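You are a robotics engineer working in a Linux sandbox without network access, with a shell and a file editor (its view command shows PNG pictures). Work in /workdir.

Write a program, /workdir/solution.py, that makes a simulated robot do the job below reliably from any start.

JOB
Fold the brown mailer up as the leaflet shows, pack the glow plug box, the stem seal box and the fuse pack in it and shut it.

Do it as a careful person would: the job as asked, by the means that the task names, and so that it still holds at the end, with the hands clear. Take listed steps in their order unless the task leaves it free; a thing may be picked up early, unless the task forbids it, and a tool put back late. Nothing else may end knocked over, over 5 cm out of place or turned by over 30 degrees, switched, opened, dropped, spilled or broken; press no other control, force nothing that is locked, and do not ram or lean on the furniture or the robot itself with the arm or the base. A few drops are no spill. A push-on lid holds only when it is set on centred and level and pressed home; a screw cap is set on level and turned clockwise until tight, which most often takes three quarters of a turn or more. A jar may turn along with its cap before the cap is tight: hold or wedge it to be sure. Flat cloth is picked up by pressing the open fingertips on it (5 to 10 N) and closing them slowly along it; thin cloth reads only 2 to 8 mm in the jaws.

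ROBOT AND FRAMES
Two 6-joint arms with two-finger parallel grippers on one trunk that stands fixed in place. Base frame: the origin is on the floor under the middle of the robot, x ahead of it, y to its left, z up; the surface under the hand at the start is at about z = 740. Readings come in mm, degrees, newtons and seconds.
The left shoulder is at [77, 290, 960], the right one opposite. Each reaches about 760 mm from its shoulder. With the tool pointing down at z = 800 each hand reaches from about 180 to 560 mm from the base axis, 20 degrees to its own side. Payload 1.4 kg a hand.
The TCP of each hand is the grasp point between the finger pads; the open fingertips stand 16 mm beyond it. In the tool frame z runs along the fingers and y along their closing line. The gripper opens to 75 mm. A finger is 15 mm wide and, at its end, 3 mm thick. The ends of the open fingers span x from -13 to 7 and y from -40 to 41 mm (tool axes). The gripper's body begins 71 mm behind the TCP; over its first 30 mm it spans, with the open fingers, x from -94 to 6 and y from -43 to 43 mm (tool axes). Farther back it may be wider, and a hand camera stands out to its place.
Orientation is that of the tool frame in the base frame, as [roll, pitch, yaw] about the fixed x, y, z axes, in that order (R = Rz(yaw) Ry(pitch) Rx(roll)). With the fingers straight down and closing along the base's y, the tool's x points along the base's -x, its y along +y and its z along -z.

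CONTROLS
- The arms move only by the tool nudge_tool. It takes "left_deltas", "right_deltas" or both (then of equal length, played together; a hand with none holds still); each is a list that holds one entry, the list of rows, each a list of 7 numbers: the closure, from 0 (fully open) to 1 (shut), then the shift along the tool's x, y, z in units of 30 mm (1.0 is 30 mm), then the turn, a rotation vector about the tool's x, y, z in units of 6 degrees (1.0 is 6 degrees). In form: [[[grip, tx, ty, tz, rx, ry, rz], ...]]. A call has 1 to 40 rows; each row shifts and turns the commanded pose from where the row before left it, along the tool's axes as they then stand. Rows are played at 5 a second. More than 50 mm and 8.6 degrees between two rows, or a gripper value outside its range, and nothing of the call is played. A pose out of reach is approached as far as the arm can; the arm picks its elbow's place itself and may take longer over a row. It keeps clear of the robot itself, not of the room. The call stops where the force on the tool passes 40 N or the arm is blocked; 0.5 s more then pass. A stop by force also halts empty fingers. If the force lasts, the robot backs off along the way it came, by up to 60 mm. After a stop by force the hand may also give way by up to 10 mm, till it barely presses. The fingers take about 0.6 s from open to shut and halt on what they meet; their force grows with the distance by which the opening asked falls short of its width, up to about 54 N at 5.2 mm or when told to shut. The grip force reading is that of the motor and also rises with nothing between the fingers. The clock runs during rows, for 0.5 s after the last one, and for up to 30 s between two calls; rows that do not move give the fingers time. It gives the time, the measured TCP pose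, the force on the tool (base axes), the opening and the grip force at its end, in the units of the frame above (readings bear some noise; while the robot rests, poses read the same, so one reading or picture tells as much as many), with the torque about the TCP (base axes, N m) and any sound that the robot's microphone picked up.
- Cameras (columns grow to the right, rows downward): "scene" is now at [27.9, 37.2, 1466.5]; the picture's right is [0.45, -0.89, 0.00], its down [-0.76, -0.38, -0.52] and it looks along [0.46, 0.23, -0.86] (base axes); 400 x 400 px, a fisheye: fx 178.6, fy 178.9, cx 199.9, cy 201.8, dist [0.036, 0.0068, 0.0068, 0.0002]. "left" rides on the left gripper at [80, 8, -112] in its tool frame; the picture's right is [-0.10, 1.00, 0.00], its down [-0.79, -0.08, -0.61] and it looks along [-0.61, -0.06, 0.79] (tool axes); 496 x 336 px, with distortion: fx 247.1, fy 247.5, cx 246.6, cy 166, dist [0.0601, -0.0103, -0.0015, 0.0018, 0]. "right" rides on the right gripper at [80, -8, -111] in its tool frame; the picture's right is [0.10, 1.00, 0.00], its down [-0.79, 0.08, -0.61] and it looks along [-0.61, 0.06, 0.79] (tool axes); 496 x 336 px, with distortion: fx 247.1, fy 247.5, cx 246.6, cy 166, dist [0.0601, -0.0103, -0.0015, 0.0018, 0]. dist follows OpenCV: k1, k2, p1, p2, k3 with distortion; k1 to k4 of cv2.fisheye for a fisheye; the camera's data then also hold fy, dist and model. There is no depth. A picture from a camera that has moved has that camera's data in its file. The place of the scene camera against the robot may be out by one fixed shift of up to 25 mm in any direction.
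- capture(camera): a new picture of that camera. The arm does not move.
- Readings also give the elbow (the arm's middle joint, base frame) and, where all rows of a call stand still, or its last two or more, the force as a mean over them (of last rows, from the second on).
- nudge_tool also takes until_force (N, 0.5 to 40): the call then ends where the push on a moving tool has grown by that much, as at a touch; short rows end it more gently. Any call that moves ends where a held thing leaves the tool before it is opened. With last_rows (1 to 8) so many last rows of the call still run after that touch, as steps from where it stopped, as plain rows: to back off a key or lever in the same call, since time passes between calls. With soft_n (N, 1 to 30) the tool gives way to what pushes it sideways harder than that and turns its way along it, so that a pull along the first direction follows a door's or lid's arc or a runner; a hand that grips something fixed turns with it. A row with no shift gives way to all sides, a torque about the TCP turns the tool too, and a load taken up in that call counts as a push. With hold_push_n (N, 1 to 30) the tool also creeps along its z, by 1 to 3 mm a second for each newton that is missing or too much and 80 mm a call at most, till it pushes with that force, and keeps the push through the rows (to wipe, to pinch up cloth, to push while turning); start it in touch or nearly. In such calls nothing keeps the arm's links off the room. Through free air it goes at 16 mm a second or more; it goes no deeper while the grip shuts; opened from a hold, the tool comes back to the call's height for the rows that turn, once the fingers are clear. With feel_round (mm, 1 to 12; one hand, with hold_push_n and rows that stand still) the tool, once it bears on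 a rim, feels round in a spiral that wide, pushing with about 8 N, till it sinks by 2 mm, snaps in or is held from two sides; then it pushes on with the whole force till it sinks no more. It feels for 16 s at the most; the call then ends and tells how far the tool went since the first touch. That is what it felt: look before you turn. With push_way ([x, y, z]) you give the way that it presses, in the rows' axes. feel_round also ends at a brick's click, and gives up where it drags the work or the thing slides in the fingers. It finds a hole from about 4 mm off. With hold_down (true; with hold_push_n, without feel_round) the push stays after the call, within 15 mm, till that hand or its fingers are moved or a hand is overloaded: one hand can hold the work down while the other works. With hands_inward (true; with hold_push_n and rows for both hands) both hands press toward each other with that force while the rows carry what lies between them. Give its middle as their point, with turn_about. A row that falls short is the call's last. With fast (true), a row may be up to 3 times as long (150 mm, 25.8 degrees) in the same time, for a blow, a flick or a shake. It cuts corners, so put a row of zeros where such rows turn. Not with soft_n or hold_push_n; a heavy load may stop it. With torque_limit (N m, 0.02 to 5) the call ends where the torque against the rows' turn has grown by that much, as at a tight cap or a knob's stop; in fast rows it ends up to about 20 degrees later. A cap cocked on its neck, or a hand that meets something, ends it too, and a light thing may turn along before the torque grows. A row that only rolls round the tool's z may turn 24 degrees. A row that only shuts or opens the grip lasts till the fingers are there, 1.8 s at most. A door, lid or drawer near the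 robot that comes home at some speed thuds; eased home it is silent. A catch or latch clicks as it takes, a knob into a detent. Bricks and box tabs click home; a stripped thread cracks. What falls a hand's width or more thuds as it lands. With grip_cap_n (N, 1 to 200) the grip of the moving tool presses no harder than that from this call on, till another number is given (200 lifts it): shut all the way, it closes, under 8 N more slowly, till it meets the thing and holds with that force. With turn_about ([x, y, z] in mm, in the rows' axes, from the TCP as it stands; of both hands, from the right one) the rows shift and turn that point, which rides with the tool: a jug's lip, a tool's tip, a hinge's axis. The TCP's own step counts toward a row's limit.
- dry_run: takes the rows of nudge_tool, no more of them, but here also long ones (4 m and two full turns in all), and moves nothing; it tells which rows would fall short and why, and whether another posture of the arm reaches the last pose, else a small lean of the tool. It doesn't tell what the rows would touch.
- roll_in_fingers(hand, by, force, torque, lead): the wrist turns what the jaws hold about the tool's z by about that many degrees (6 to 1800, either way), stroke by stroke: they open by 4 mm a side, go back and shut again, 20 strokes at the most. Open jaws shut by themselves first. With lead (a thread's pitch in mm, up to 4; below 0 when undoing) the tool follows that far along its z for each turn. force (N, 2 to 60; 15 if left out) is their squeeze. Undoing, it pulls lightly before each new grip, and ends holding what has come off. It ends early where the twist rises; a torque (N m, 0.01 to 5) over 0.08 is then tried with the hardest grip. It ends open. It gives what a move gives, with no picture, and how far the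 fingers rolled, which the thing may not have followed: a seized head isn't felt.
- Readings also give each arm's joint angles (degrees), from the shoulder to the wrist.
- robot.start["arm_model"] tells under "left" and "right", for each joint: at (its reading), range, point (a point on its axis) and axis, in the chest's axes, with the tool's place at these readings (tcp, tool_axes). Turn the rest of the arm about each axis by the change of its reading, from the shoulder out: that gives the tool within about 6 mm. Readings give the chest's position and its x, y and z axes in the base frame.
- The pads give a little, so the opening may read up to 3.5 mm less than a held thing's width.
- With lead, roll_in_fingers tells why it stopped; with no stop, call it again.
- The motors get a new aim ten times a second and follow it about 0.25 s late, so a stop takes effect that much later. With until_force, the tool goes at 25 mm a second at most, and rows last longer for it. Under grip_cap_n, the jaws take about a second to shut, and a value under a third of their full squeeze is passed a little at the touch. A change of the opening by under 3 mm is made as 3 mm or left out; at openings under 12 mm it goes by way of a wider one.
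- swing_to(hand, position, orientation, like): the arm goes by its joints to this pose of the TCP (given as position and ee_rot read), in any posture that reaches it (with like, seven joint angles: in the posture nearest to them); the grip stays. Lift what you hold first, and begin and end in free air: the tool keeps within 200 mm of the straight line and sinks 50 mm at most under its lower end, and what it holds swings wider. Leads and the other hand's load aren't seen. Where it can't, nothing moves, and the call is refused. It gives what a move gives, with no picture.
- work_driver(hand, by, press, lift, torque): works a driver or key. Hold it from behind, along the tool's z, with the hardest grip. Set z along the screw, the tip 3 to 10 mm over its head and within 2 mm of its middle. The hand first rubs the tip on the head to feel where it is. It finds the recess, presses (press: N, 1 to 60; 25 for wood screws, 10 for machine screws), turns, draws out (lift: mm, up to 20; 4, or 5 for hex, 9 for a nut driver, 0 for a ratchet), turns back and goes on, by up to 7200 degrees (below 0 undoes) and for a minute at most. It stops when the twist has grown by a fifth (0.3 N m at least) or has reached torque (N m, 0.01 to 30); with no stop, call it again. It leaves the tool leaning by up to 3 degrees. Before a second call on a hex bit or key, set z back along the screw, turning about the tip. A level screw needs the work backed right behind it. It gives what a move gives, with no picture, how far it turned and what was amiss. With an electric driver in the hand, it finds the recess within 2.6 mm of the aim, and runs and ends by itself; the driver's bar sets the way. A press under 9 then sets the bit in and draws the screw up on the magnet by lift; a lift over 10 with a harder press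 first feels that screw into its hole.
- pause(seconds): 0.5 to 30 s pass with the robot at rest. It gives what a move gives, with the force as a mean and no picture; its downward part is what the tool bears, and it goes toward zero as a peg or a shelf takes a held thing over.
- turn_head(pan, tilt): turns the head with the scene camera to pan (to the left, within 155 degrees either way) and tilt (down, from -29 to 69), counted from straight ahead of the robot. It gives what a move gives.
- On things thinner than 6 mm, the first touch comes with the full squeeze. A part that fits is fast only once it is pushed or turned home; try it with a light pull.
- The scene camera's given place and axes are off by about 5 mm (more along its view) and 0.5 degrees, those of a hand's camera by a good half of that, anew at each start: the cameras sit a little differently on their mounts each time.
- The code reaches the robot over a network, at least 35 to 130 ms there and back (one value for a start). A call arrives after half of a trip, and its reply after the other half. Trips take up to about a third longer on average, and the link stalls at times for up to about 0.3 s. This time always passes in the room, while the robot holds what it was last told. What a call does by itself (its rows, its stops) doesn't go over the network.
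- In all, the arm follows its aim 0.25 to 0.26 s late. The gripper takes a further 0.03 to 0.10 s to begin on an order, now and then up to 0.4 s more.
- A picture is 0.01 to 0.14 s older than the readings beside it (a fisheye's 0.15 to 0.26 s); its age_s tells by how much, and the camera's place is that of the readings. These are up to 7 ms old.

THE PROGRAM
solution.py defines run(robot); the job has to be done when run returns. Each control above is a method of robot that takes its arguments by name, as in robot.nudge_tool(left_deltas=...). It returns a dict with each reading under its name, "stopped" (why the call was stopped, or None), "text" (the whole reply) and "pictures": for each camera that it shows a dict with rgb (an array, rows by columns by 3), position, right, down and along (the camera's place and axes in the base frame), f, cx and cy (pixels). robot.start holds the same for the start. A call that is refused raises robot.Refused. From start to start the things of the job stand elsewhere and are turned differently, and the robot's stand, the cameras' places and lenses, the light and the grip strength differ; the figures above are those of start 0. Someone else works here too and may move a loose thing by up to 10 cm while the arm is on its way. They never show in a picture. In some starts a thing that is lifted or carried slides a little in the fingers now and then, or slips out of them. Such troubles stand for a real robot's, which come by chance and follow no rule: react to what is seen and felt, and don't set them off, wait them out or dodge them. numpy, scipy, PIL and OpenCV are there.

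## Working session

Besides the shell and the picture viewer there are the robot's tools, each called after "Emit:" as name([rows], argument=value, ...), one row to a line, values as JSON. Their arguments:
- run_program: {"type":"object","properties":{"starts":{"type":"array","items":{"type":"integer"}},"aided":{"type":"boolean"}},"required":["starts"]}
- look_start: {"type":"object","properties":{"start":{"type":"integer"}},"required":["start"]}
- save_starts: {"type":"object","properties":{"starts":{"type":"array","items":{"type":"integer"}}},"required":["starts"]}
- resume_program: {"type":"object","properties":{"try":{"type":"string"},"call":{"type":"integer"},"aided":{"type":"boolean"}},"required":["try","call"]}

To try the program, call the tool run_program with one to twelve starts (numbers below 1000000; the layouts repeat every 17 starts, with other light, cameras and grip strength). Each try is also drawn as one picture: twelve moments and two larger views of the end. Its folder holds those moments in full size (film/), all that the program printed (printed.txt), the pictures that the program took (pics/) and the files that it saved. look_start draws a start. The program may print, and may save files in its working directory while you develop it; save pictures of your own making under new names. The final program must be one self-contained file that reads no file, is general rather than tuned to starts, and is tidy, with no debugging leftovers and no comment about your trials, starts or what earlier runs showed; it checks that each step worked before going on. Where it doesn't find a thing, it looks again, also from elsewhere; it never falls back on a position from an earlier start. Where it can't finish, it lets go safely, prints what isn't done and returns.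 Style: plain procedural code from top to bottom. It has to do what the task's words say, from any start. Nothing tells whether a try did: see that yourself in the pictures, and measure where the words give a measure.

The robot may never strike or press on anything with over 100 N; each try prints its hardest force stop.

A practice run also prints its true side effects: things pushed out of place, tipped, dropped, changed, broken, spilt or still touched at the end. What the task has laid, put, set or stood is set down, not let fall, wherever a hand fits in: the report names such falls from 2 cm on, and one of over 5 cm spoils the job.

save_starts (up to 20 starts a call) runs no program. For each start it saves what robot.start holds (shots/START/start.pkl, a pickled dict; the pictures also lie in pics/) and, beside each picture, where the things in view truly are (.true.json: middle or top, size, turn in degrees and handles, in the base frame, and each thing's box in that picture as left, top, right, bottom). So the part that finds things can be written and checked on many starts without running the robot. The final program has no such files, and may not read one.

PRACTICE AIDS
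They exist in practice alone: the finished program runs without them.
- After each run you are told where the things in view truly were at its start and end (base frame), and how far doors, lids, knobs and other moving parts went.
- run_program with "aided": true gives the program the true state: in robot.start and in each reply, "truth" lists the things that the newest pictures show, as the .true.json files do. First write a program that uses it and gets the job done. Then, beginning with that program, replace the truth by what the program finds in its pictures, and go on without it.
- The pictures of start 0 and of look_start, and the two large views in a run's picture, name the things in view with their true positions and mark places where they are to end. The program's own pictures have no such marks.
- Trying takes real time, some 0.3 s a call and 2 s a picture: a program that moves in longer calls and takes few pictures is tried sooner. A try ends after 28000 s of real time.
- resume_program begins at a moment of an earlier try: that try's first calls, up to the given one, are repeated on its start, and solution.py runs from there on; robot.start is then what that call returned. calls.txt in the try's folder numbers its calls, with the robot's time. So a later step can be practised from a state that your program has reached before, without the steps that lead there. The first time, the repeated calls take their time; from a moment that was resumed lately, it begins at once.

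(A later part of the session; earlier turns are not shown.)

```bash
cd /workdir; cat src/20_vision.py src/30_steps.py src/40_walls.py src/devhead.py
```

```text
# ---------------------------------------------------------------- the mailer's shape

def mirrored(half):
    return half + [(-x, y) for x, y in half[::-1]]


def arc(x, y, radius, first, last):
    return [(x + radius * cos(a), y + radius * sin(a)) for a in np.linspace(first, last, 5)]


def blank_panels():
    """For each panel: its parent, its direction from the crease, the crease's place, its outline."""
    ear = [(99.8, 64), (152, 64), (157, 68), (157, 116), (133, 130), (99.8, 132)]
    wing = [(92, 137), (100, 138), (110, 141.5), (120, 147.5), (130, 155.5), (140, 166), (150, 179),
            (155.5, 188), (155.5, 225), (92, 248)]
    inner = [(183, 58.6), (253, 56), (253, 44), (256, 42), (256, 22), (253, 20)]
    panels = {
        "bottom": (None, Y, 0, mirrored([(103, -61.5), (103, 61.5)])),
        "front": ("bottom", -Y, 61.5, mirrored(arc(0, -134.5, 11, 80, 0) + [(100, -134.5), (100, -61.5)])),
        "back": ("bottom", Y, 61.5, mirrored([(100, 61.5), (100, 134.5)])),
        "lid": ("back", Y, 134.5, mirrored([(92, 134.5), (92, 254)])),
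        "tuck": ("lid", Y, 254, mirrored([(88, 254)] + arc(76, 308, 12, 0, 90))),
    }
    for side in HANDS:
        for name, parent, crease, outline in [
            ("front ear", "front", 99.8, [(x, -y) for x, y in ear]),
            ("back ear", "back", 99.8, ear),
            ("wing", "lid", 92, wing),
            ("outer", "bottom", 103, [(103, -63), (176.3, -63), (176.3, 63), (103, 63)]),
            ("top", ("outer", side), 176.3, [(176.3, -58.8), (183, -58.8), (183, 58.8), (176.3, 58.8)]),
            ("inner", ("top", side), 183, inner + [(x, -y) for x, y in inner[::-1]]),
        ]:
            panels[name, side] = parent, side * X, crease, [(side * x, y) for x, y in outline]
    return panels


def rim_points():
    """Points all round every panel: the panel's number, the point, and the direction along the rim."""
    found = []
    for number, (_, _, _, outline) in enumerate(PANELS.values()):
        corners = np.array(outline, float)
        following = np.roll(corners, -1, 0)
        sense = np.sign(np.sum(corners[:, 0] * following[:, 1] - corners[:, 1] * following[:, 0]))
        for a, b in zip(corners, following):
            count = max(1, round(np.linalg.norm(b - a) / 3))
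            found += [[number, *(a + (b - a) * (i + 0.5) / count), 0, *(sense * unit(b - a)), 0] for i in range(count)]
    found = np.array(found)
    return found[:, 0].astype(int), found[:, 1:4], found[:, 4:]


PANELS = blank_panels()
RIM_PANEL, RIM_POINT, RIM_ALONG = rim_points()


def panel_frames(folds, box=(0, 0, 0), height=0.0):
    """Turn and shift that take each panel from the flat blank to its folded place."""
    frames = {"bottom": (rot(box[2] * Z), vec(box[0], box[1], height))}
    for name, (parent, outward, crease, _) in PANELS.items():
        if parent:
            hinge = outward * crease + 1.5 * Z
            fold = rot(np.cross(outward, Z) * folds.get(name, 0))
            turned, shift = frames[parent]
            frames[name] = turned @ fold, shift + turned @ (hinge - fold @ hinge)
    return frames


def on_panel(name, point, folds):
    """Where a point of the flat blank lies in the box frame when the mailer is folded so."""
    turned, shift = panel_frames(folds)[name]
    return turned @ vec(*point) + shift


def on_panels(frames, numbers, points):
    turns, shifts = (np.array([frames[name][i] for name in PANELS]) for i in (0, 1))
    return np.einsum("nij,nj->ni", turns[numbers], points) + shifts[numbers]


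# ---------------------------------------------------------------- cameras

def project(picture, camera, points):
    seen = (points - camera[0]) @ camera[1]
    k = picture["dist"]
    if picture["model"] == "fisheye":
        radius = np.hypot(seen[..., 0], seen[..., 1]) + 1e-9
        angle = np.arctan2(radius, seen[..., 2])
        scale = angle * np.polyval([k[3], k[2], k[1], k[0], 1], angle ** 2) / radius
        x, y = seen[..., 0] * scale, seen[..., 1] * scale
    else:
        a, b = (np.clip(seen[..., i] / np.maximum(seen[..., 2], 1e-3), -1.6, 1.6) for i in (0, 1))
        square = a * a + b * b
        scale = np.polyval([k[4], k[1], k[0], 1], square)
        x = a * scale + 2 * k[2] * a * b + k[3] * (square + 2 * a * a)
        y = b * scale + k[2] * (square + 2 * b * b) + 2 * k[3] * a * b
    return np.stack([picture["f"] * x + picture["cx"], picture["fy"] * y + picture["cy"]], -1)


def given_camera(picture):
    u, _, v = np.linalg.svd(np.column_stack([picture["right"], picture["down"], picture["along"]]))
    return vec(*picture["position"]), u @ v


def mounted_camera(view, calibration):
    """A hand camera's pose relative to the hand as it is read, with its mount corrected."""
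    place, axes = view["camera"]
    mount = arm_errors(view["side"], calibration)[2]
    return place + view["tool"] @ mount[:3], rot(view["tool"] @ mount[3:]) @ axes


def true_camera(view, calibration):
    if not view["side"]:
        place, axes = view["camera"]
        return place + calibration[42:45], rot(calibration[45:48]) @ axes
    place, axes = mounted_camera(view, calibration)
    turned, shift = arm_shift(view["side"], view["angles"], calibration)
    return turned @ place + shift, turned @ axes


def take_view(side):
    """A picture from a hand's camera or, with side 0, from the head's."""
    name = HANDS.get(side, "scene")
    reply = now["robot"].capture(camera=name)
    picture = reply["pictures"][name]
    view = {"side": side, "picture": picture, "camera": given_camera(picture), "edges": card_edges(picture)}
    if side:
        view["tcp"], view["tool"], view["angles"] = read_pose(side, now["reading"])
    keep_view(view, reply)  #dev
    return view


def colours(picture):
    """Warmth (red over blue), purpleness (red and blue over green) and brightness of each pixel."""
    red, green, blue = cv2.split(cv2.GaussianBlur(picture["rgb"].astype(np.float32), (0, 0), 0.6) + 2)
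    light = red + green + blue
    return (red - blue) / light, (red + blue - 2 * green) / light, light


def sample(image, pixels):
    height, width = image.shape[:2]
    columns, rows = np.clip(np.round(pixels).astype(int), 0, [width - 1, height - 1]).T
    return image[rows, columns]


def card_edges(picture):
    """Pixels and outward normals along the border between brown card and the bare table."""
    nothing = np.zeros((0, 2)), np.zeros((0, 2))
    warm, purple, light = colours(picture)
    brown = (warm > 0.09) & (warm < 0.26) & (np.abs(purple + 0.02) < 0.06) & (light > 200)
    solid = cv2.erode(brown.astype(np.uint8), np.ones((5, 5)))
    if solid.sum() < 50:
        return nothing
    card = [np.median(channel[solid > 0]) for channel in (warm, purple, light)]
    grey = (cv2.dilate(solid, np.ones((25, 25))) > 0) & (warm < card[0] - 0.09) & (light > 0.5 * card[2])
    if grey.sum() < 50:
        return nothing
    table = [np.median(channel[grey]) for channel in (warm, purple)]
    share = (warm - table[0]) / (card[0] - table[0])
    is_card = (np.abs(share - 1) < 0.4) & (np.abs(purple - card[1]) < 0.05) & (light > 0.3 * card[2])
    is_table = (np.abs(share) < 0.35) & (np.abs(purple - table[1]) < 0.04) & (np.abs(light / card[2] - 0.95) < 0.5)
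    fine = cv2.resize(np.clip(share, 0, 1), None, fx=4, fy=4, interpolation=cv2.INTER_LINEAR) > 0.5
    lines = [(line[:, 0] + 0.5) / 4 - 0.5
             for line in cv2.findContours(fine.astype(np.uint8), cv2.RETR_LIST, cv2.CHAIN_APPROX_NONE)[0]
             if len(line) > 60]
    pixels = np.vstack([line[::6] for line in lines])
    along = np.vstack([(np.roll(line, -8, 0) - np.roll(line, 8, 0))[::6] for line in lines])
    normals = np.c_[-along[:, 1], along[:, 0]] / (np.linalg.norm(along, axis=1)[:, None] + 1e-9)
    good = (pixels > 3).all(1) & (pixels < vec(*light.shape[::-1]) - 4).all(1)
    good &= sample(is_card, pixels - 4 * normals)
    good &= sample(is_table, pixels + 2.5 * normals) & sample(is_table, pixels + 4 * normals)
    return pixels[good] + normals[good] / 8, normals[good]


def silhouette(picture, camera, frames):
    """The rim points that stand out against the background: panel, flat point, pixel, normal."""
    height, width = picture["rgb"].shape[:2]
    under, over = (on_panels(frames, RIM_PANEL, RIM_POINT + level * Z) for level in (0, 3))
    low, high = project(picture, camera, under), project(picture, camera, over)
    covered = np.zeros((2 * height, 2 * width), np.uint8)
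    for number in range(len(PANELS)):
        for face in (low, high):
            cv2.fillPoly(covered, [np.int32((face[RIM_PANEL == number] * 2 + 0.5) * 16)], 1, shift=4)
    along = project(picture, camera, on_panels(frames, RIM_PANEL, RIM_POINT + RIM_ALONG)) - low
    along *= (np.sign(np.sum((over - under) * (camera[0] - under), 1)) / (np.linalg.norm(along, axis=1) + 1e-9))[:, None]
    normals = np.c_[-along[:, 1], along[:, 0]]
    upper = np.sum((high - low) * normals, 1)[:, None] > 0
    points, pixels = RIM_POINT + 3 * Z * upper, np.where(upper, high, low)
    seen = (under - camera[0]) @ camera[1]
    good = (seen[:, 2] > 0.55 * np.linalg.norm(seen, axis=1)) & (pixels > -30).all(1)
    good &= (pixels < [width + 30, height + 30]).all(1)
    for gap in (1.5, 3):
        good &= sample(covered, (pixels + gap * normals) * 2 + 0.5) == 0
    return RIM_PANEL[good], points[good], pixels[good], normals[good]


def fit_outline(views, state, guess, spread, reaches, also=None):
    """Fit unknowns so that the mailer's outline lies on the edges in the views.

    state(unknowns) gives the panels' frames and a camera pose for each view. Returns the unknowns,
    their covariance and the number of edge points that agree in the end.
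    """
    values, prior, scale = guess, np.linalg.inv(spread), np.sqrt(np.diag(spread)) / 100
    for reach in reaches:
        frames, cameras = state(values)
        nudged = [state(values + step) for step in np.diag(scale)]
        weight, pull, agreeing = prior.copy(), prior @ (guess - values), 0
        for number, view in enumerate(views):
            picture, (edges, edge_normals) = view["picture"], view["edges"]
            panels, points, pixels, normals = silhouette(picture, cameras[number], frames)
            if len(pixels) < 5 or len(edges) < 5:
                continue
            far, nearest = cKDTree(np.c_[pixels, reach * normals]).query(np.c_[edges, reach * edge_normals])
            misses = np.sum((edges - pixels[nearest]) * normals[nearest], 1)
            trust = (far < 1.5 * reach + 3) * np.clip(1 - (misses / reach) ** 2, 0, 1) ** 2 / (4 + reach ** 2)
            slopes = np.array([np.sum((project(picture, c[number], on_panels(f, panels, points)) - pixels) * normals, 1)
                               for f, c in nudged])[:, nearest] / scale[:, None]
            weight += (slopes * trust) @ slopes.T
            pull += slopes @ (trust * misses)
            agreeing += np.sum((trust > 0) & (np.abs(misses) < 1.5))
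        if also:
            misses = also(values)
            slopes = np.array([misses - also(values + step) for step in np.diag(scale)]) / scale[:, None]
            weight += slopes @ slopes.T
            pull += slopes @ misses
        values = values + np.linalg.solve(weight, pull)
    return values, np.linalg.inv(weight), agreeing


def fingertip_pixels(views):
    """Where the two open fingertips end in a hand's pictures; None if they don't stand out."""
    light = np.median([view["picture"]["rgb"].sum(-1) for view in views], 0).astype(np.float32)
    found = []
    for column, row in np.int32(project(views[0]["picture"], views[0]["camera"], fingertip_points(views[0]))):
        patch = cv2.resize(light[row - 20:row + 25, column - 22:column + 22], None, fx=4, fy=4)
        dark, bright = np.percentile(patch[-40:], 10), np.median(patch[:20])
        _, labels, stats, _ = cv2.connectedComponentsWithStats(np.uint8(patch < (dark + bright) / 2))
        if bright < 1.3 * dark or len(stats) < 2:
            return None
        rows, columns = np.nonzero(labels == 1 + np.argmax(stats[1:, cv2.CC_STAT_AREA]))
        found.append(vec(columns[rows < rows.min() + 6].mean() + 0.5, rows.min()) / 4 + [column - 22.5, row - 20.5])
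    return np.array(found)


def fingertip_points(view):
    return view["tcp"] + np.array([[6.8, -39, 13], [6.8, 39, 13]]) @ view["tool"].T


def calibrate(views):
    """Refine the arms' and cameras' errors, and the blank's place, from views of the flat blank."""
    tips = []
    for side in HANDS:
        own = [view for view in views if view["side"] == side]
        pixels = fingertip_pixels(own)
        if pixels is not None:
            tips.append((own[0], pixels))

    def fingertip_misses(values):
        return np.ravel([pixels - project(view["picture"], mounted_camera(view, values), fingertip_points(view))
                         for view, pixels in tips]) / 0.4

    def state(values):
        return panel_frames({}, values[48:], TABLE), [true_camera(view, values) for view in views]

    spread = np.diag(vec(*np.zeros(48), 15, 15, 3) ** 2)
    spread[:48, :48] = now["doubt"]
    values, spread, agreeing = fit_outline(views, state, np.r_[now["calibration"], now["box"]], spread,
                                           (45, 35, 25, 18, 12, 8, 5, 4, 3), fingertip_misses)
    now["calibration"], now["box"], now["doubt"] = values[:48], values[48:], spread[:48, :48]
    note("calibrated", agreeing, sum(len(v["edges"][0]) for v in views), len(tips), fingertip_misses(values), values[48:])  #dev
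    return agreeing / max(1, sum(len(view["edges"][0]) for view in views))


ARM_DOUBT = [3] * 6 + [0.5] * 6 + [3] * 3 + [0.4] * 3 + [3] * 3
FIRST_DOUBT = np.diag(vec(*ARM_DOUBT, *ARM_DOUBT, 15, 15, 15, 0.7, 0.7, 0.7) ** 2)


def table_map(view, height=3.0, cell=4.0):
    """The head camera's colours laid out on the table: grid of places, and colours at each."""
    places = np.stack(np.meshgrid(np.arange(0, 950, cell), np.arange(-700, 700, cell), [TABLE + height],
                                  indexing="ij"), -1)[:, :, 0]
    pixels = project(view["picture"], true_camera(view, now["calibration"]), places).astype(np.float32)
    return places, [cv2.remap(channel, pixels[..., 0], pixels[..., 1], cv2.INTER_LINEAR)
                    for channel in colours(view["picture"])]


def find_blank(view):
    """The flat blank's place and turn, from the largest brown patch on the table."""
    places, (warm, purple, light) = table_map(view)
    brown = (warm > 0.08) & (warm < 0.26) & (np.abs(purple + 0.02) < 0.06) & (light > 200)
    brown = cv2.morphologyEx(np.uint8(brown), cv2.MORPH_OPEN, np.ones((7, 7)))
    best = (0, None)
    for yaw in range(-180, 180, 3):
        shape = np.zeros((171, 171), np.float32)
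        for _, _, _, outline in PANELS.values():
            cv2.fillPoly(shape, [np.int32(np.round(np.array(outline) @ rot(yaw * Z)[:2, :2].T / 4 + 85))[:, ::-1]], 1)
        overlap = cv2.filter2D(np.float32(brown), -1, shape, borderType=cv2.BORDER_CONSTANT) / shape.sum()
        if overlap.max() > best[0]:
            best = overlap.max(), vec(*places.reshape(-1, 3)[overlap.argmax(), :2], yaw)
    return best[1] if best[0] > 0.75 else None


def measure(views, doubts, slack=(15, 15, 5), reaches=(25, 18, 12, 8, 5, 4, 3)):
    """Update the mailer's place, and the folds named in doubts, from views. Tells how well they fit."""
    names = list(doubts)
    cameras = [true_camera(view, now["calibration"]) for view in views]

    def state(values):
        return panel_frames({**now["folds"], **dict(zip(names, values[3:]))}, values[:3], TABLE), cameras

    guess = np.r_[now["box"], [now["folds"].get(name, 0) for name in names]]
    values, spread, agreeing = fit_outline(views, state, guess, np.diag(vec(*slack, *doubts.values()) ** 2), reaches)
    now["box"] = values[:3]
    now["folds"].update(zip(names, values[3:]))
    note("measured", now["box"], {(k if isinstance(k, str) else k[0] + "-+"[k[1] > 0]): round(v) for k, v in zip(names, values[3:])}, agreeing, "of", sum(len(view["edges"][0]) for view in views))  #dev
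    return agreeing / max(1, sum(len(view["edges"][0]) for view in views))


# ---------------------------------------------------------------- getting ready

WORKPLACE = vec(410, -15, -90)


def in_room(tip, tool, opening):
    """A waypoint given in the robot's base frame."""
    return vec(*tip), tool, opening, np.zeros(3)


def parked(side):
    return in_room((230, 480 * side * -1, 960), aim(-Z, (1, -0.6 * side, 0)), 75)


def begin(robot):
    now.update(robot=robot, reading=robot.start, arm_model=robot.start["arm_model"],
               chest=vec(*robot.start["chest position"]), calibration=np.zeros(48), doubt=FIRST_DOUBT,
               box=WORKPLACE.copy(), folds={}, goal={}, command={})
    for side in HANDS:
        take_stock(side)
    now["reading"] = robot.turn_head(pan=0, tilt=60)
    move({side: parked(side) for side in HANDS}, step=45, rest=2)
    view = take_view(0)
    now["box"] = find_blank(view)
    measure([view], {})


def survey():
    """Look at the flat blank with each hand in many postures and calibrate on it."""
    views = [take_view(0)]
    for side in HANDS:
        for tip, pointing, slant in [
            ((330, 220, 120), (0, 0, -1), (1, -0.8, 0)),
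            ((480, 190, 80), (0, 0, -1), (0, -1, 0)),
            ((540, 150, 130), (0.4, -0.6, -0.6), (-0.3, -1, 0)),
            ((430, 170, 100), (0, -0.7, -0.7), (1, 0, 0)),
            ((330, 130, 100), (0.3, -0.7, -0.6), (1, 0.3, 0)),
            ((300, 100, 70), (0, 0, -1), (1, 0, 0)),
            ((350, 20, 90), (0, -0.2, -1), (0.3, -1, 0)),
            ((430, 20, 70), (0.4, -0.1, -1), (1, 0, 0)),
        ]:
            flip = vec(1, -side, 1)
            move({side: in_room(flip * tip + TABLE * Z, aim(flip * pointing, flip * slant), 75)}, step=40, rest=2)
            views.append(take_view(side))
        move({side: parked(side)}, step=45)
    return calibrate(views)


def drag_stroke(target):
    """Press a fingertip of each hand on the blank and slide it to another place and turn."""
    first = now["box"].copy()
    half_turn = rot((target[2] - first[2]) / 2 * Z)
    across = (half_turn.T @ -Y) @ box_frame()[1]
    spots = {side: 3 * Z + side * (215 * X if now["folds"] else 120 * across) for side in HANDS}
    tools = {side: aim((0.1, 0.15 * side, -1), X) for side in HANDS}

    def pressed(side, box, height, push):
        return vec(box[0], box[1], TABLE + height) + rot(box[2] * Z) @ spots[side], tools[side], 0, vec(*push)

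    move({side: [pressed(side, first, 60, (0, 0, 0)), pressed(side, first, 10, (0, 0, 0))] for side in HANDS}, step=40)
    move({side: pressed(side, first, 0, (0, 0, -10)) for side in HANDS}, step=4, rest=1)
    stations = np.linspace(first, target, 6)
    paths = {side: [] for side in HANDS}
    for side in HANDS:
        for a, b in zip(stations, stations[1:]):
            way = unit(pressed(side, b, 0, Z)[0] - pressed(side, a, 0, Z)[0])
            paths[side].append(pressed(side, b, 0, 4.5 * way - 10 * Z))
    move(paths, step=10, rest=1)
    move({side: [pressed(side, target, 0, (0, 0, -3)), pressed(side, target, 60, (0, 0, 0)), parked(side)]
          for side in HANDS}, step=40, rest=2)
    now["box"] = target.copy()
    measure([take_view(0)], {}, (25, 25, 10))


def slide_blank(target):
    for _ in range(12):
        miss = target - now["box"]
        if np.hypot(*miss[:2]) < 10 and abs(miss[2]) < 3:
            return
        drag_stroke(now["box"] + miss * min(1, 30 / abs(miss[2]), 120 / np.hypot(*miss[:2])))


# ---------------------------------------------------------------- front and back wall

def finger(point, toward, tool, opening, push=(0, 0, 0)):
    """A waypoint that puts one finger's tip at a point: the finger that lies toward a direction."""
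    across = tool[:, 1] * np.sign(tool[:, 1] @ toward)
    return pose(point - across * opening / 2, tool, opening, push)


def leaning(side, lean, slant=Y):
    """Tool axes for fingers that point down and by so many degrees inward from their own side."""
    return aim((-side * sin(lean), 0, -cos(lean)), slant)


def backed_off(side, distance, opening=None):
    """The hand's last waypoint, drawn back along the fingers."""
    tip, tool, last_opening, _ = now["goal"][side]
    return tip - distance * tool[:, 2], tool, last_opening if opening is None else opening, np.zeros(3)


def peel_ear(side, y):
    """Lift a flat ear by friction on its edge, so that it stays ajar. The other hand holds the blank."""
    out, length, opening, tool = side * X, 57, 30, leaning(side, 10)
    edge, spot, holder = vec(side * 157, y, 0), vec(-side * 10, y, 0), leaning(-side, 20)
    move({side: finger(edge + 7 * out + 45 * Z, out, tool, opening), -side: pose(spot + 45 * Z, holder, 0)})
    move({side: finger(edge + 7 * out + 5 * Z, out, tool, opening), -side: pose(spot + 8 * Z, holder, 0)},
         step=15, rest=1)
    move({side: finger(edge + 7 * out - Z, out, tool, opening, -9 * Z),
          -side: pose(spot + 3 * Z, holder, 0, 3 * out - 17 * Z)}, step=3, rest=1)
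    outer_finger = np.sign(tool[:, 1] @ out) * opening / 2 * Y
    edge[2] = tip_of(side, outer_finger)[2]
    move({side: [finger(edge + 7 * out, out, tool, opening, -2 * Z),
                 finger(edge, out, tool, opening, -10 * out - 2 * Z)]}, step=2, rest=1)
    hinge = vec(tip_of(side, outer_finger)[0], y, edge[2]) - length * out
    sweep = [hinge + length * (out * cos(angle) + Z * sin(angle)) for angle in range(0, 49, 4)]
    move({side: [finger(point, out, tool, opening, -10 * out) for point in sweep]}, step=4, rest=2)
    move({side: [finger(sweep[-1] + 4 * out + 4 * Z, out, tool, opening),
                 finger(sweep[-1] + 35 * out + 10 * Z, out, tool, opening)]}, step=8)


def ear_grip(side, wall, wall_angle, ear_angle, skew, slant, radius=30):
    """Fingertip place and tool axes for pinching an ear, at these angles of the wall and the ear."""
    way = 1 if wall == "back" else -1
    axes, shift = panel_frames({wall: wall_angle, (wall + " ear", side): ear_angle})[wall + " ear", side]
    tool = aim(axes @ (-side * cos(skew), -way * sin(skew), 0), axes @ Y * way * slant)
    return axes @ (side * (99.8 + radius), way * 112, 1.5) + shift, tool


def pinch_lifted_ear(side, wall, skew, slant):
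    """Slide one finger under an ear that stands ajar and pinch it."""
    out, opening = side * X, 24
    tip, tool = ear_grip(side, wall, 0, 45, skew, slant)
    under = tool[:, 1] * np.sign(tool[:, 1] @ out)
    move({side: [finger(vec(side * 175, tip[1], 30), out, tool, opening),
                 finger(vec(side * 166, tip[1], 7), out, tool, opening)]}, step=15, turn=6)
    move({side: [finger(vec(side * 140, tip[1], 8), out, tool, opening), pose(tip - 7 * under, tool, opening),
                 pose(tip - 3 * under, tool, 12), pose(tip, tool, 0)]}, step=6, rest=4)
    note("pinch", opening_of(side))  #dev
    return opening_of(side) > 1


def swing_wall(side, wall, stations, skew, slant, radius=30):
    """Turn a wall by its pinched ear. Each station gives the wall's angle, the ear's and the mailer's place."""
    path = []
    for a, b in zip(stations, stations[1:]):
        for wall_angle, ear_angle, *place in np.linspace(a, b, 5)[1:]:
            now["box"] = vec(*place)
            path.append(pose(*ear_grip(side, wall, wall_angle, ear_angle, skew, slant, radius), 0))
    move({side: path}, step=12, turn=4, rest=2)
    now["folds"].update({wall: wall_angle - 6, (wall + " ear", side): ear_angle})


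def withdraw(side, by):
    """Move a hand clear of the mailer, then to its parking place."""
    move({side: shifted(side, by)}, step=20)
    travel({side: parked(side)})


def fold_back_wall():
    peel_ear(1, 97)
    pinch_lifted_ear(1, "back", 21, 1)
    withdraw(-1, (-30, 0, 70))
    first, middle, last = now["box"].copy(), vec(370, 0, -87), vec(400, 0, -86)
    swing_wall(1, "back", [(0, 45, *first), (40, 42, *(first + middle) / 2), (78, 38, *middle)], 21, 1)
    measure([take_view(0)], {"back": 10, ("back ear", 1): 10})
    tip, tool = ear_grip(-1, "back", now["folds"]["back"], 0, 52, -1, 24)
    travel({-1: pose(tip + vec(-90, 0, 40), tool, 40)})
    measure([take_view(0), take_view(-1)], {"back": 5, ("back ear", 1): 5}, (5, 5, 2), (12, 8, 5, 4, 3))
    tip, tool = ear_grip(-1, "back", now["folds"]["back"], 0, 52, -1, 24)
    move({-1: [pose(tip - 55 * X, tool, 40), pose(tip, tool, 40)]}, step=12, rest=1)
    move({-1: pose(tip, tool, 0)}, rest=4)
    note("pinch", opening_of(-1))  #dev
    move({1: backed_off(1, 0, 36)}, rest=3)
    move({1: backed_off(1, 60)}, step=20)
    travel({1: parked(1)})
    mark("handed")  #dev
    first = now["box"].copy()
    swing_wall(-1, "back", [(now["folds"]["back"], 0, *first), (105, 0, *(first + last) / 2), (136, 0, *last)], 52, -1, 24)
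    wait(15)
    swing_wall(-1, "back", [(136, 0, *last), (105, 0, *last), (82, 0, *last)], 52, -1, 24)
    let_go(-1)
    measure([take_view(0)], {"back": 10, ("back ear", 1): 15})


def let_go(side):
    move({side: backed_off(side, 0, 36)}, rest=3)
    move({side: shifted(side, (side * 60, 0, 10))}, step=20)
    withdraw(side, (side * 40, -30, 50))


def fold_front_wall():
    slide_blank(vec(470, 0, -79))
    peel_ear(1, -97)
    pinch_lifted_ear(1, "front", 43, -1)
    withdraw(-1, (-60, 0, 70))
    first, last = now["box"].copy(), vec(385, 0, -90)
    swing_wall(1, "front", [(0, 45, *first), (30, 36, *first), (65, 14, *(first + last) / 2), (100, 0, *last),
                            (131, -6, *last)], 43, -1)
    wait(15)
    swing_wall(1, "front", [(131, -6, *last), (105, 0, *last), (80, 3, *last)], 43, -1)
    let_go(1)
    measure([take_view(0)], {"front": 10, "back": 5})
import pickle as _pk, glob as _gl, sys as _sys
np.set_printoptions(precision=1, suppress=True, linewidth=220)
DEV = {"log": None, "views": [], "marks": {}, "truth": {}}
SHORT = {"front wall": "F", "back wall": "B", "lid": "lid", "tuck flap": "tuck"}
for _s in ("left", "right"):
    for _k, _v in {"front ear": "fe", "back ear": "be", "outer wall": "o", "wall top": "t", "inner wall": "i", "lid wing": "w"}.items():
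        SHORT[_s + " " + _k] = _s[0].upper() + _v
def note(*a):
    if DEV["log"] is None: DEV["log"] = open("log.txt", "w")
    print(*a, file=DEV["log"], flush=True)
def truth(name, r=None):
    return next((t for t in (r or now["reading"]).get("truth", []) if t["name"] == name), None)
def parts(r=None):
    r = r or now["reading"]; m = truth("brown mailer", r); s = ""
    if m: s = f"box({m['centre'][0]:.0f},{m['centre'][1]:.0f},{m['yaw']:.0f}" + (f" z{m['centre'][2]-741:.0f} t{m['tilt']}" if m["tilt"] or m["centre"][2] > 742 else "") + ") "
    return s + " ".join(f"{SHORT[t['name'][13:]]}={t['now']:.0f}" for t in sorted(r.get("truth", []), key=lambda t: t["name"]) if "now" in t and abs(t["now"]) > 1.5)
def report(paths, bad=False):
    r = now["reading"]; s = f"{r['t']:.0f} {_sys._getframe(2).f_code.co_name[:12]} "
    for side in paths:
        h = HANDS[side]
        s += f"{h[0]}{tip_of(side).round()} e{(tip_of(side) - to_box(now['goal'][side][0])).round()} F{-(r[h + '_contact_force'] @ box_frame()[1]).round()} o{r[h + '_opening']:.0f} "
    extra = [l for l in r["text"].split("\n") if not l.startswith(("t:", "left_", "right_", "chest", "head", "left joints", "right joints"))]
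    note(s, "|", parts(), *extra)
def keep_view(view, reply):
    DEV["views"].append(dict(view, truth=reply.get("truth"), now={k: _pk.loads(_pk.dumps(v)) for k, v in now.items() if k not in ("robot", "reading")}))
    _pk.dump(DEV["views"][-1], open(f"view{len(DEV['views']) - 1:03d}.pkl", "wb"))
def _key(r): return (r["t"], *r["left_position"], *r["right_position"])
def mark(name):
    wait(0.5)
    DEV["marks"][_key(now["reading"])] = _pk.dumps({k: v for k, v in now.items() if k not in ("robot", "reading")})
    _pk.dump(DEV["marks"], open("marks.pkl", "wb"))
    note("=== MARK", name, "t", now["reading"]["t"], parts())
def resumed(robot):
    k = np.array(_key(robot.start))
    M = [(np.abs(np.array(m) - k).sum(), -i, f, m, d) for i, f in enumerate(sorted(_gl.glob("/workdir/runs/*/marks.pkl"))) for m, d in _pk.load(open(f, "rb")).items()]
    best = min(M, key=lambda m: m[:2])
    note("resumed", best[2][14:], round(best[0], 1))
    now.update(_pk.loads(best[4]))
    now["robot"], now["reading"] = robot, robot.start
```

View /workdir/runs/039_start0/pics/189_right.png

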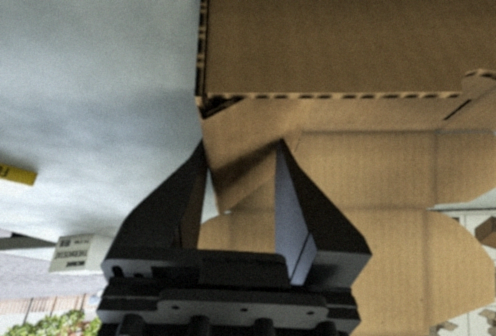

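View /workdir/runs/039_start0/film.png

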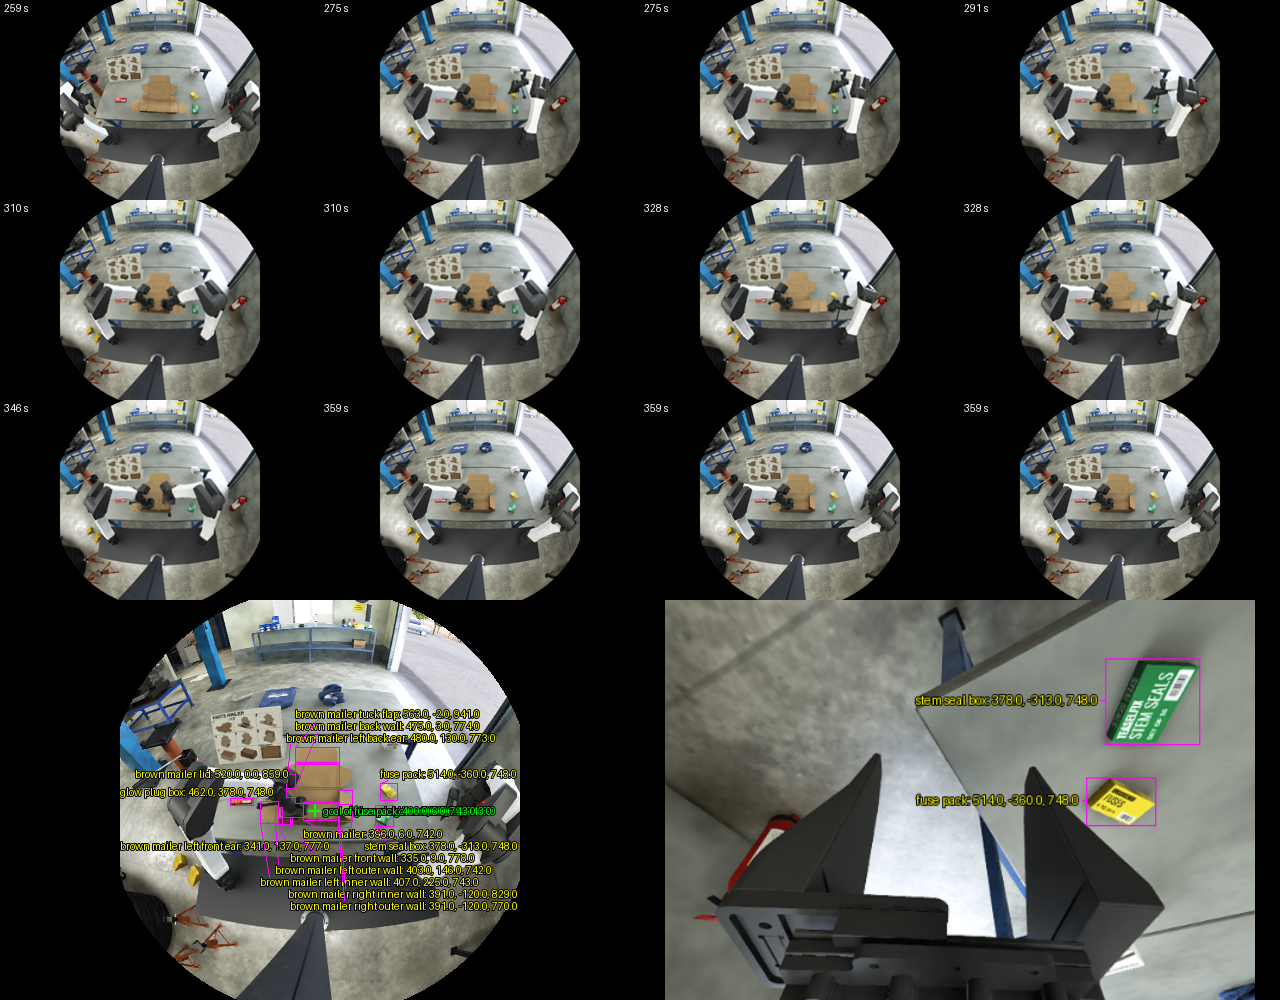

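```bash
cd /workdir; tail -22 runs/039_start0/log.txt | cut -c1-260; cat dev/fake.py; cat dev/chk.py; cat dev/S.py; cat dev/last.sh; cat dev/build.py
```

```text
resumed 038_start0/marks.pkl 0.9
324 travel r[332. -10.  91.] e[ 2. -2.  1.] F[ 1.  1. -2.] o0  | box(395,-2,-93) B=57 F=89 Rbe=82
326 roll_side r[277.  -9.  16.] e[ 2. -1.  0.] F[ 1.  1. -2.] o0 l[-76. -61.  66.] e[-6.  0. -3.] F[ 0. -0.  2.] o2  | box(396,-2,-93 z12 t5) B=57 F=86 Lo=2 Rbe=82
328 roll_side r[225. -13.  18.] e[-0. -5.  2.] F[-2. -2.  3.] o0  | box(396,-2,-93 z12 t5) B=57 F=86 Lo=2 Rbe=82 Ro=4 Rt=2
329 roll_side r[222.  -8.  41.] e[ 1. -0.  1.] F[-1. -1.  4.] o0 l[-71. -62.  57.] e[-1. -0.  3.] F[ 2.  2. -1.] o2  | box(397,-4,-93 z3 t1) B=57 F=89 Rbe=82 Ri=7 Ro=14 Rt=7
332 roll_side r[173.  -8. 102.] e[2. 0. 1.] F[-2. -2.  2.] o0  | box(397,-3,-93 z2 t1) B=57 F=89 Rbe=82 Ri=7 Ro=50 Rt=7
335 roll_side r[ 97.  -9. 118.] e[ 1. -1.  3.] F[-2. -1. -0.] o0  | box(397,-2,-93 z2 t0) B=57 F=89 Rbe=90 Ri=5 Ro=90 Rt=6
338 roll_side r[ 61.  -8. 101.] e[ 4. -0.  3.] F[-5.  3. -1.] o0  | box(397,0,-93) B=57 F=89 Rbe=95 Ri=17 Ro=90 Rt=44
340 roll_side r[79. -6. 75.] e[-8.  2.  4.] F[ 4. -2. -4.] o70  | box(397,0,-93) B=57 F=89 Rbe=87 Ri=75 Ro=86 Rt=25
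342 roll_side r[78. -6. 63.] e[-9.  2.  7.] F[ 0.  5. -6.] o67  | box(397,-1,-93) B=58 F=89 Rbe=89 Ri=95 Ro=89 Rt=13
343 roll_side r[78. -8. 57.] e[-3. -0. 13.] F[ -4.   5. -26.] o54  | box(397,-1,-93) B=58 F=89 Rbe=90 Ri=101 Ro=90 Rt=10
344 roll_side r[77. -4. 57.] e[-7.  4. 23.] F[-1. -0. -8.] o55  | box(398,-1,-93) B=59 F=89 Rbe=90 Ri=104 Ro=90 Rt=11 stops so far: 1, the hardest at 43 N stopped in row 5 (right hand): the force on the tool passed its limit at 43 N (the readings are from afte
346 roll_side r[79. -1. 54.] e[-10.   7.  27.] F[ -3.   1. -12.] o50  | box(398,0,-93) B=60 F=89 Rbe=89 Ri=106 Ro=90 Rt=14 stops so far: 2, the hardest at 46 N stopped in row 7 (right hand): the force on the tool passed its limit at 46 N (the readings are from
348 roll_side r[80.  2. 51.] e[-15.  10.  28.] F[-2.  3. -6.] o48  | box(398,0,-93) B=61 F=89 Rbe=90 Ri=109 Ro=90 Rt=15 stops so far: 3, the hardest at 51 N stopped in row 7 (right hand): the force on the tool passed its limit at 51 N (the readings are from af
350 roll_side r[83.  3. 50.] e[-16.  11.  28.] F[ -4.   5. -19.] o43  | box(398,0,-93) B=61 F=89 Rbe=90 Ri=110 Ro=90 Rt=16 stops so far: 4, the hardest at 51 N stopped in row 8 (right hand): the force on the tool passed its limit at 50 N (the readings are from
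352 roll_side r[83.  2. 50.] e[-16.  10.  28.] F[ -4.   5. -20.] o41  | box(398,0,-93) B=62 F=89 Rbe=90 Ri=110 Ro=90 Rt=17 stops so far: 5, the hardest at 51 N stopped in row 6 (right hand): the force on the tool passed its limit at 48 N (the readings are from
353 roll_side r[83.  2. 50.] e[-0. -0. -0.] F[ -5.   5. -19.] o40  | box(398,0,-93) B=62 F=89 Rbe=90 Rfe=90 Ri=110 Ro=90 Rt=17 stops so far: 5, the hardest at 51 N
355 roll_side r[ 92. -11.  79.] e[  4.  20. -43.] F[ -4.   9. -19.] o34  | box(395,7,-93) B=62 F=90 Rbe=81 Rfe=89 Ri=78 Ro=73 Rt=27 stops so far: 5, the hardest at 51 N stopped in row 5 (right hand): the held thing left the tool; the commanded pose is now the 
356 withdraw r[168.  -2. 103.] e[-4.  9. -6.] F[ 1. -2.  1.] o34  | box(396,6,-93) B=62 F=90 Rbe=77 Rfe=89 Ri=65 Ro=50 Rt=20 stops so far: 5, the hardest at 51 N
359 travel r[ 489. -129.  202.] e[  0.   5. -18.] F[2. 2. 1.] o75  | box(396,6,-93) B=62 F=90 Rfe=89 Ri=65 Ro=50 stops so far: 5, the hardest at 51 N
"""fake robot: checks joint margins, table clearance, panel hits and hand gaps of every move"""
from chk import *
import sys,types
CL={}
def _cloud(o,side):
    k=(round(o/3)*3,side)
    if k not in CL: CL[k]=cloud(*k)
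    return CL[k]
VERB=dict(all=False)
def _state(side,g,q):
    tip,T,o,_=g;q=arm_angles(side,tip-T@TIP,T,q);c=arm_chain(side,q)
    mg=np.minimum(q-LIM[:,0],LIM[:,1]-q);m=mg.min() if np.linalg.norm(c[0]-tip+T@TIP)<2 else -99
    P,lab=_cloud(o,side);return q,m,int(mg.argmin()),P@T.T+tip,lab
def move(paths,step=30.,turn=7.,rest=0,**k):
    goals=fine_steps(paths,max(step,10),max(turn,5));f=sys._getframe(1)
    if f.f_code.co_name=='travel': f=f.f_back
    M={s:(99,0) for s in paths};Zc={s:999 for s in paths};H={s:{} for s in paths};G=999;XB={s:999 for s in paths}
    for i in range(len(next(iter(goals.values())))):
        for s in paths:
            q,m,j,P,lab=_state(s,goals[s][i],now['command'][s][2]);now['goal'][s]=goals[s][i];now['command'][s]=(0,0,q);now['P'][s]=P
            M[s]=min(M[s],(round(m),j));far=lab%10>0;Zc[s]=min(Zc[s],round(P[far,2].min()-TABLE))
            near=(np.abs(P[:,1])<190)&(P[:,2]<900)
            if near.any(): XB[s]=min(XB[s],round(P[near,0].min()))
            B=to_box(P)
            for n,(R,t) in panel_frames(now['folds']).items():
                if abs(R[2,2])>.99 and t[2]<1 and now['folds'].get(n,0)==0 and abs(on_panel(n,(*PANELS[n][3][1],0),now['folds'])[2])<5: continue
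                Q=(B[far]-t)@R;d=np.hypot(sample(SD[n],Q[:,:2]+500),np.maximum(np.abs(Q[:,2]-1.5)-1.5,0));a=d.argmin()
                nm=(n if isinstance(n,str) else n[0]+'-+'[n[1]>0])
                if d[a]<H[s].get(nm,(7,))[0]: H[s][nm]=(round(float(d[a])),LABEL[lab[far][a]])
        if len(now['P'])==2: G=min(G,round(cKDTree(now['P'][1][::3]).query(now['P'][-1][::3])[0].min()))
    out=''
    for s in paths:
        w=(f" m{M[s][0]}j{M[s][1]}" if M[s][0]<15 else '')+(f" z{Zc[s]}" if Zc[s]<12 else '')+(f" x{XB[s]}" if XB[s]<215 else '')+''.join(f" {n}:{v[0]}{v[1]}" for n,v in H[s].items())
        if w: out+=' '+HANDS[s][0]+w
    if G<50: out+=f' gap{G}'
    if out or VERB['all']: print(f"{f.f_code.co_name}:{f.f_lineno}",out)
    return True
def tip_of(side,offset=(0,0,0)): g=now['goal'][side];return to_box(g[0]+g[1]@vec(*offset))
def opening_of(side): return 2.
def take_view(s): return None
def measure(*a,**k): return 1.
def mark(n): print('--',n)
def note(*a): pass
def wait(s): pass
def start(box,folds={}):
    now.update(box=vec(*box),folds=dict(folds),P={})
    for s in HANDS:
        now['goal'][s]=parked(s);g=now['goal'][s];now['command'][s]=(0,0,arm_angles(s,g[0]-g[1]@TIP,g[1]))
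import S as _S
for _n in 'move tip_of opening_of take_view measure mark note wait'.split(): setattr(_S,_n,globals()[_n])
from S import *
now['box']=WORKPLACE.copy()
LIM=np.array([[-148,173],[-88,118],[2,175],[-88,88],[2,178],[-118,118.]])
def cloud(o,side=1):
    P=[];lab=[]
    for z in np.r_[16:-60:-4,-60]:
        xs=np.interp(-z,[-16,0,20,45,60],[-7,-16,-35,-62,-94]);t=np.interp(-z,[-16,0,30,60],[2.5,5,12,24])
        for s in(-1,1):
            for x in np.linspace(xs,6,max(3,int((6-xs)/6))):
                for y in (0,t): P.append((x,s*(o/2+y),z));lab.append((0 if z>-15 else 1)+(0 if s<0 else 10))
    for x in np.linspace(-94,6,11):
        for y in np.linspace(-43,43,9):
            for z in(-60,-75,-90): P.append((x,y,z));lab.append(2)
    for z in np.linspace(-90,-260,14):
        for a in range(0,360,30): P.append((-43.6+33*cos(a),33*sin(a),z));lab.append(3)
    for d in np.ndindex(3,3,3): P.append(vec(88,-8*side,-118)+rot(-38*Y)@((vec(*d)-1)*[21,21,12]));lab.append(4)
    for x in range(0,80,10): P.append((x,-8*side,-128));lab.append(4)
    return np.array(P)-TIP,np.array(lab)
SD={}
for n,(_,_,_,ol) in PANELS.items():
    m=np.zeros((1000,1000),np.uint8);cv2.fillPoly(m,[np.int32(np.round(np.array(ol)+500))],1);SD[n]=cv2.distanceTransform(1-m,cv2.DIST_L2,5)
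LABEL={0:'tip-',10:'tip+',1:'fin-',11:'fin+',2:'body',3:'wrist',4:'cam'}
def check(side,tip,tool,o,folds=None,skip=()):
    p,T,_,_=pose(tip,tool,o);q=arm_angles(side,p-T@TIP,T);c=arm_chain(side,q)
    mg=np.minimum(q-LIM[:,0],LIM[:,1]-q);m=mg.min() if np.linalg.norm(c[0]-p+T@TIP)<2 else -99
    P,lab=cloud(o,side);P=P@tool.T+tip;far=(lab%10>0)
    out=dict(m=round(m),j=int(mg.argmin()),z=round(P[far,2].min()),zt=round(P[~far,2].min()),x=round((P@box_frame()[1].T)[:,0].min()+now['box'][0]),P=P)
    if folds is not None:
        hits=[]
        for n,(R,t) in panel_frames(folds).items():
            Q=(P-t)@R;d=np.hypot(sample(SD[n],Q[:,:2]+500),np.maximum(np.abs(Q[:,2]-1.5)-1.5,0))
            if n in skip: d=np.where(far,d,99)
            i=d.argmin();hits.append((round(float(d[i])),n if isinstance(n,str) else n[0]+'-+'[n[1]>0],LABEL[lab[i]]))
        out['hits']=sorted(hits)[:2]
    return out
def show(tag,*a,**k):
    o=check(*a,**k);print(tag,{k:v for k,v in o.items() if k!='P'});return o
def gap(a,b): return round(cKDTree(a['P']).query(b['P'])[0].min())
def grip_(side,wall,th,phi,skew,slant,radius=30,y=112):
    way=1 if wall=='back' else -1
    axes,shift=panel_frames({wall:th,(wall+' ear',side):phi})[wall+' ear',side]
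    tool=aim(axes@(-side*cos(skew),-way*sin(skew),0),axes@Y*way*slant)
    return axes@(side*(99.8+radius),way*y,1.5)+shift,tool
"""offline access to the sources"""
import glob,pickle
for _f in sorted(glob.glob('/workdir/src/[0-9]*.py'))+['/workdir/src/devhead.py']: exec(compile(open(_f).read(),_f,'exec'))
def note(*a): print(*a)
_S0=pickle.load(open('/workdir/shots/0/start.pkl','rb'))
now.update(arm_model=_S0['arm_model'],chest=vec(0,0,960),calibration=np.zeros(48),doubt=FIRST_DOUBT,box=vec(410,0,-90),goal={},command={},folds={})
#!/bin/bash
# last.sh [n] : logs of the last run (all its starts)
n=$(ls -d /workdir/runs/*/ | sort -V | tail -1 | xargs basename | cut -d_ -f1)
for d in /workdir/runs/${1:-$n}_*/; do
echo "## $(basename $d)"
cat ${d}log.txt | sed -E -e 's/\.0\b//g; s/\. / /g; s/\.\]/]/g; s/  */ /g; s/\[ /[/g; s/ \]/]/g; s/-0\b/0/g; s/np.float64//g; s/the force on the tool changed by as much as was asked; the commanded pose now lies on the row.s line, as far along as the tool got/TOUCH/'
tail -5 ${d}printed.txt
done
"""build.py [final] < extra code : concatenates src/ into solution.py"""
import sys,glob,re
final=len(sys.argv)>1 and sys.argv[1]=='final'
src=[open(f).read() for f in sorted(glob.glob('/workdir/src/[0-9]*.py'))]
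if final: text=''.join(l for l in ''.join(src).splitlines(True) if not l.rstrip().endswith('#dev'))
else: text=''.join(src)+'\n'+open('/workdir/src/devhead.py').read()+sys.stdin.read()
compile(text,'solution.py','exec')
open('/workdir/solution.py','w').write(text)
```

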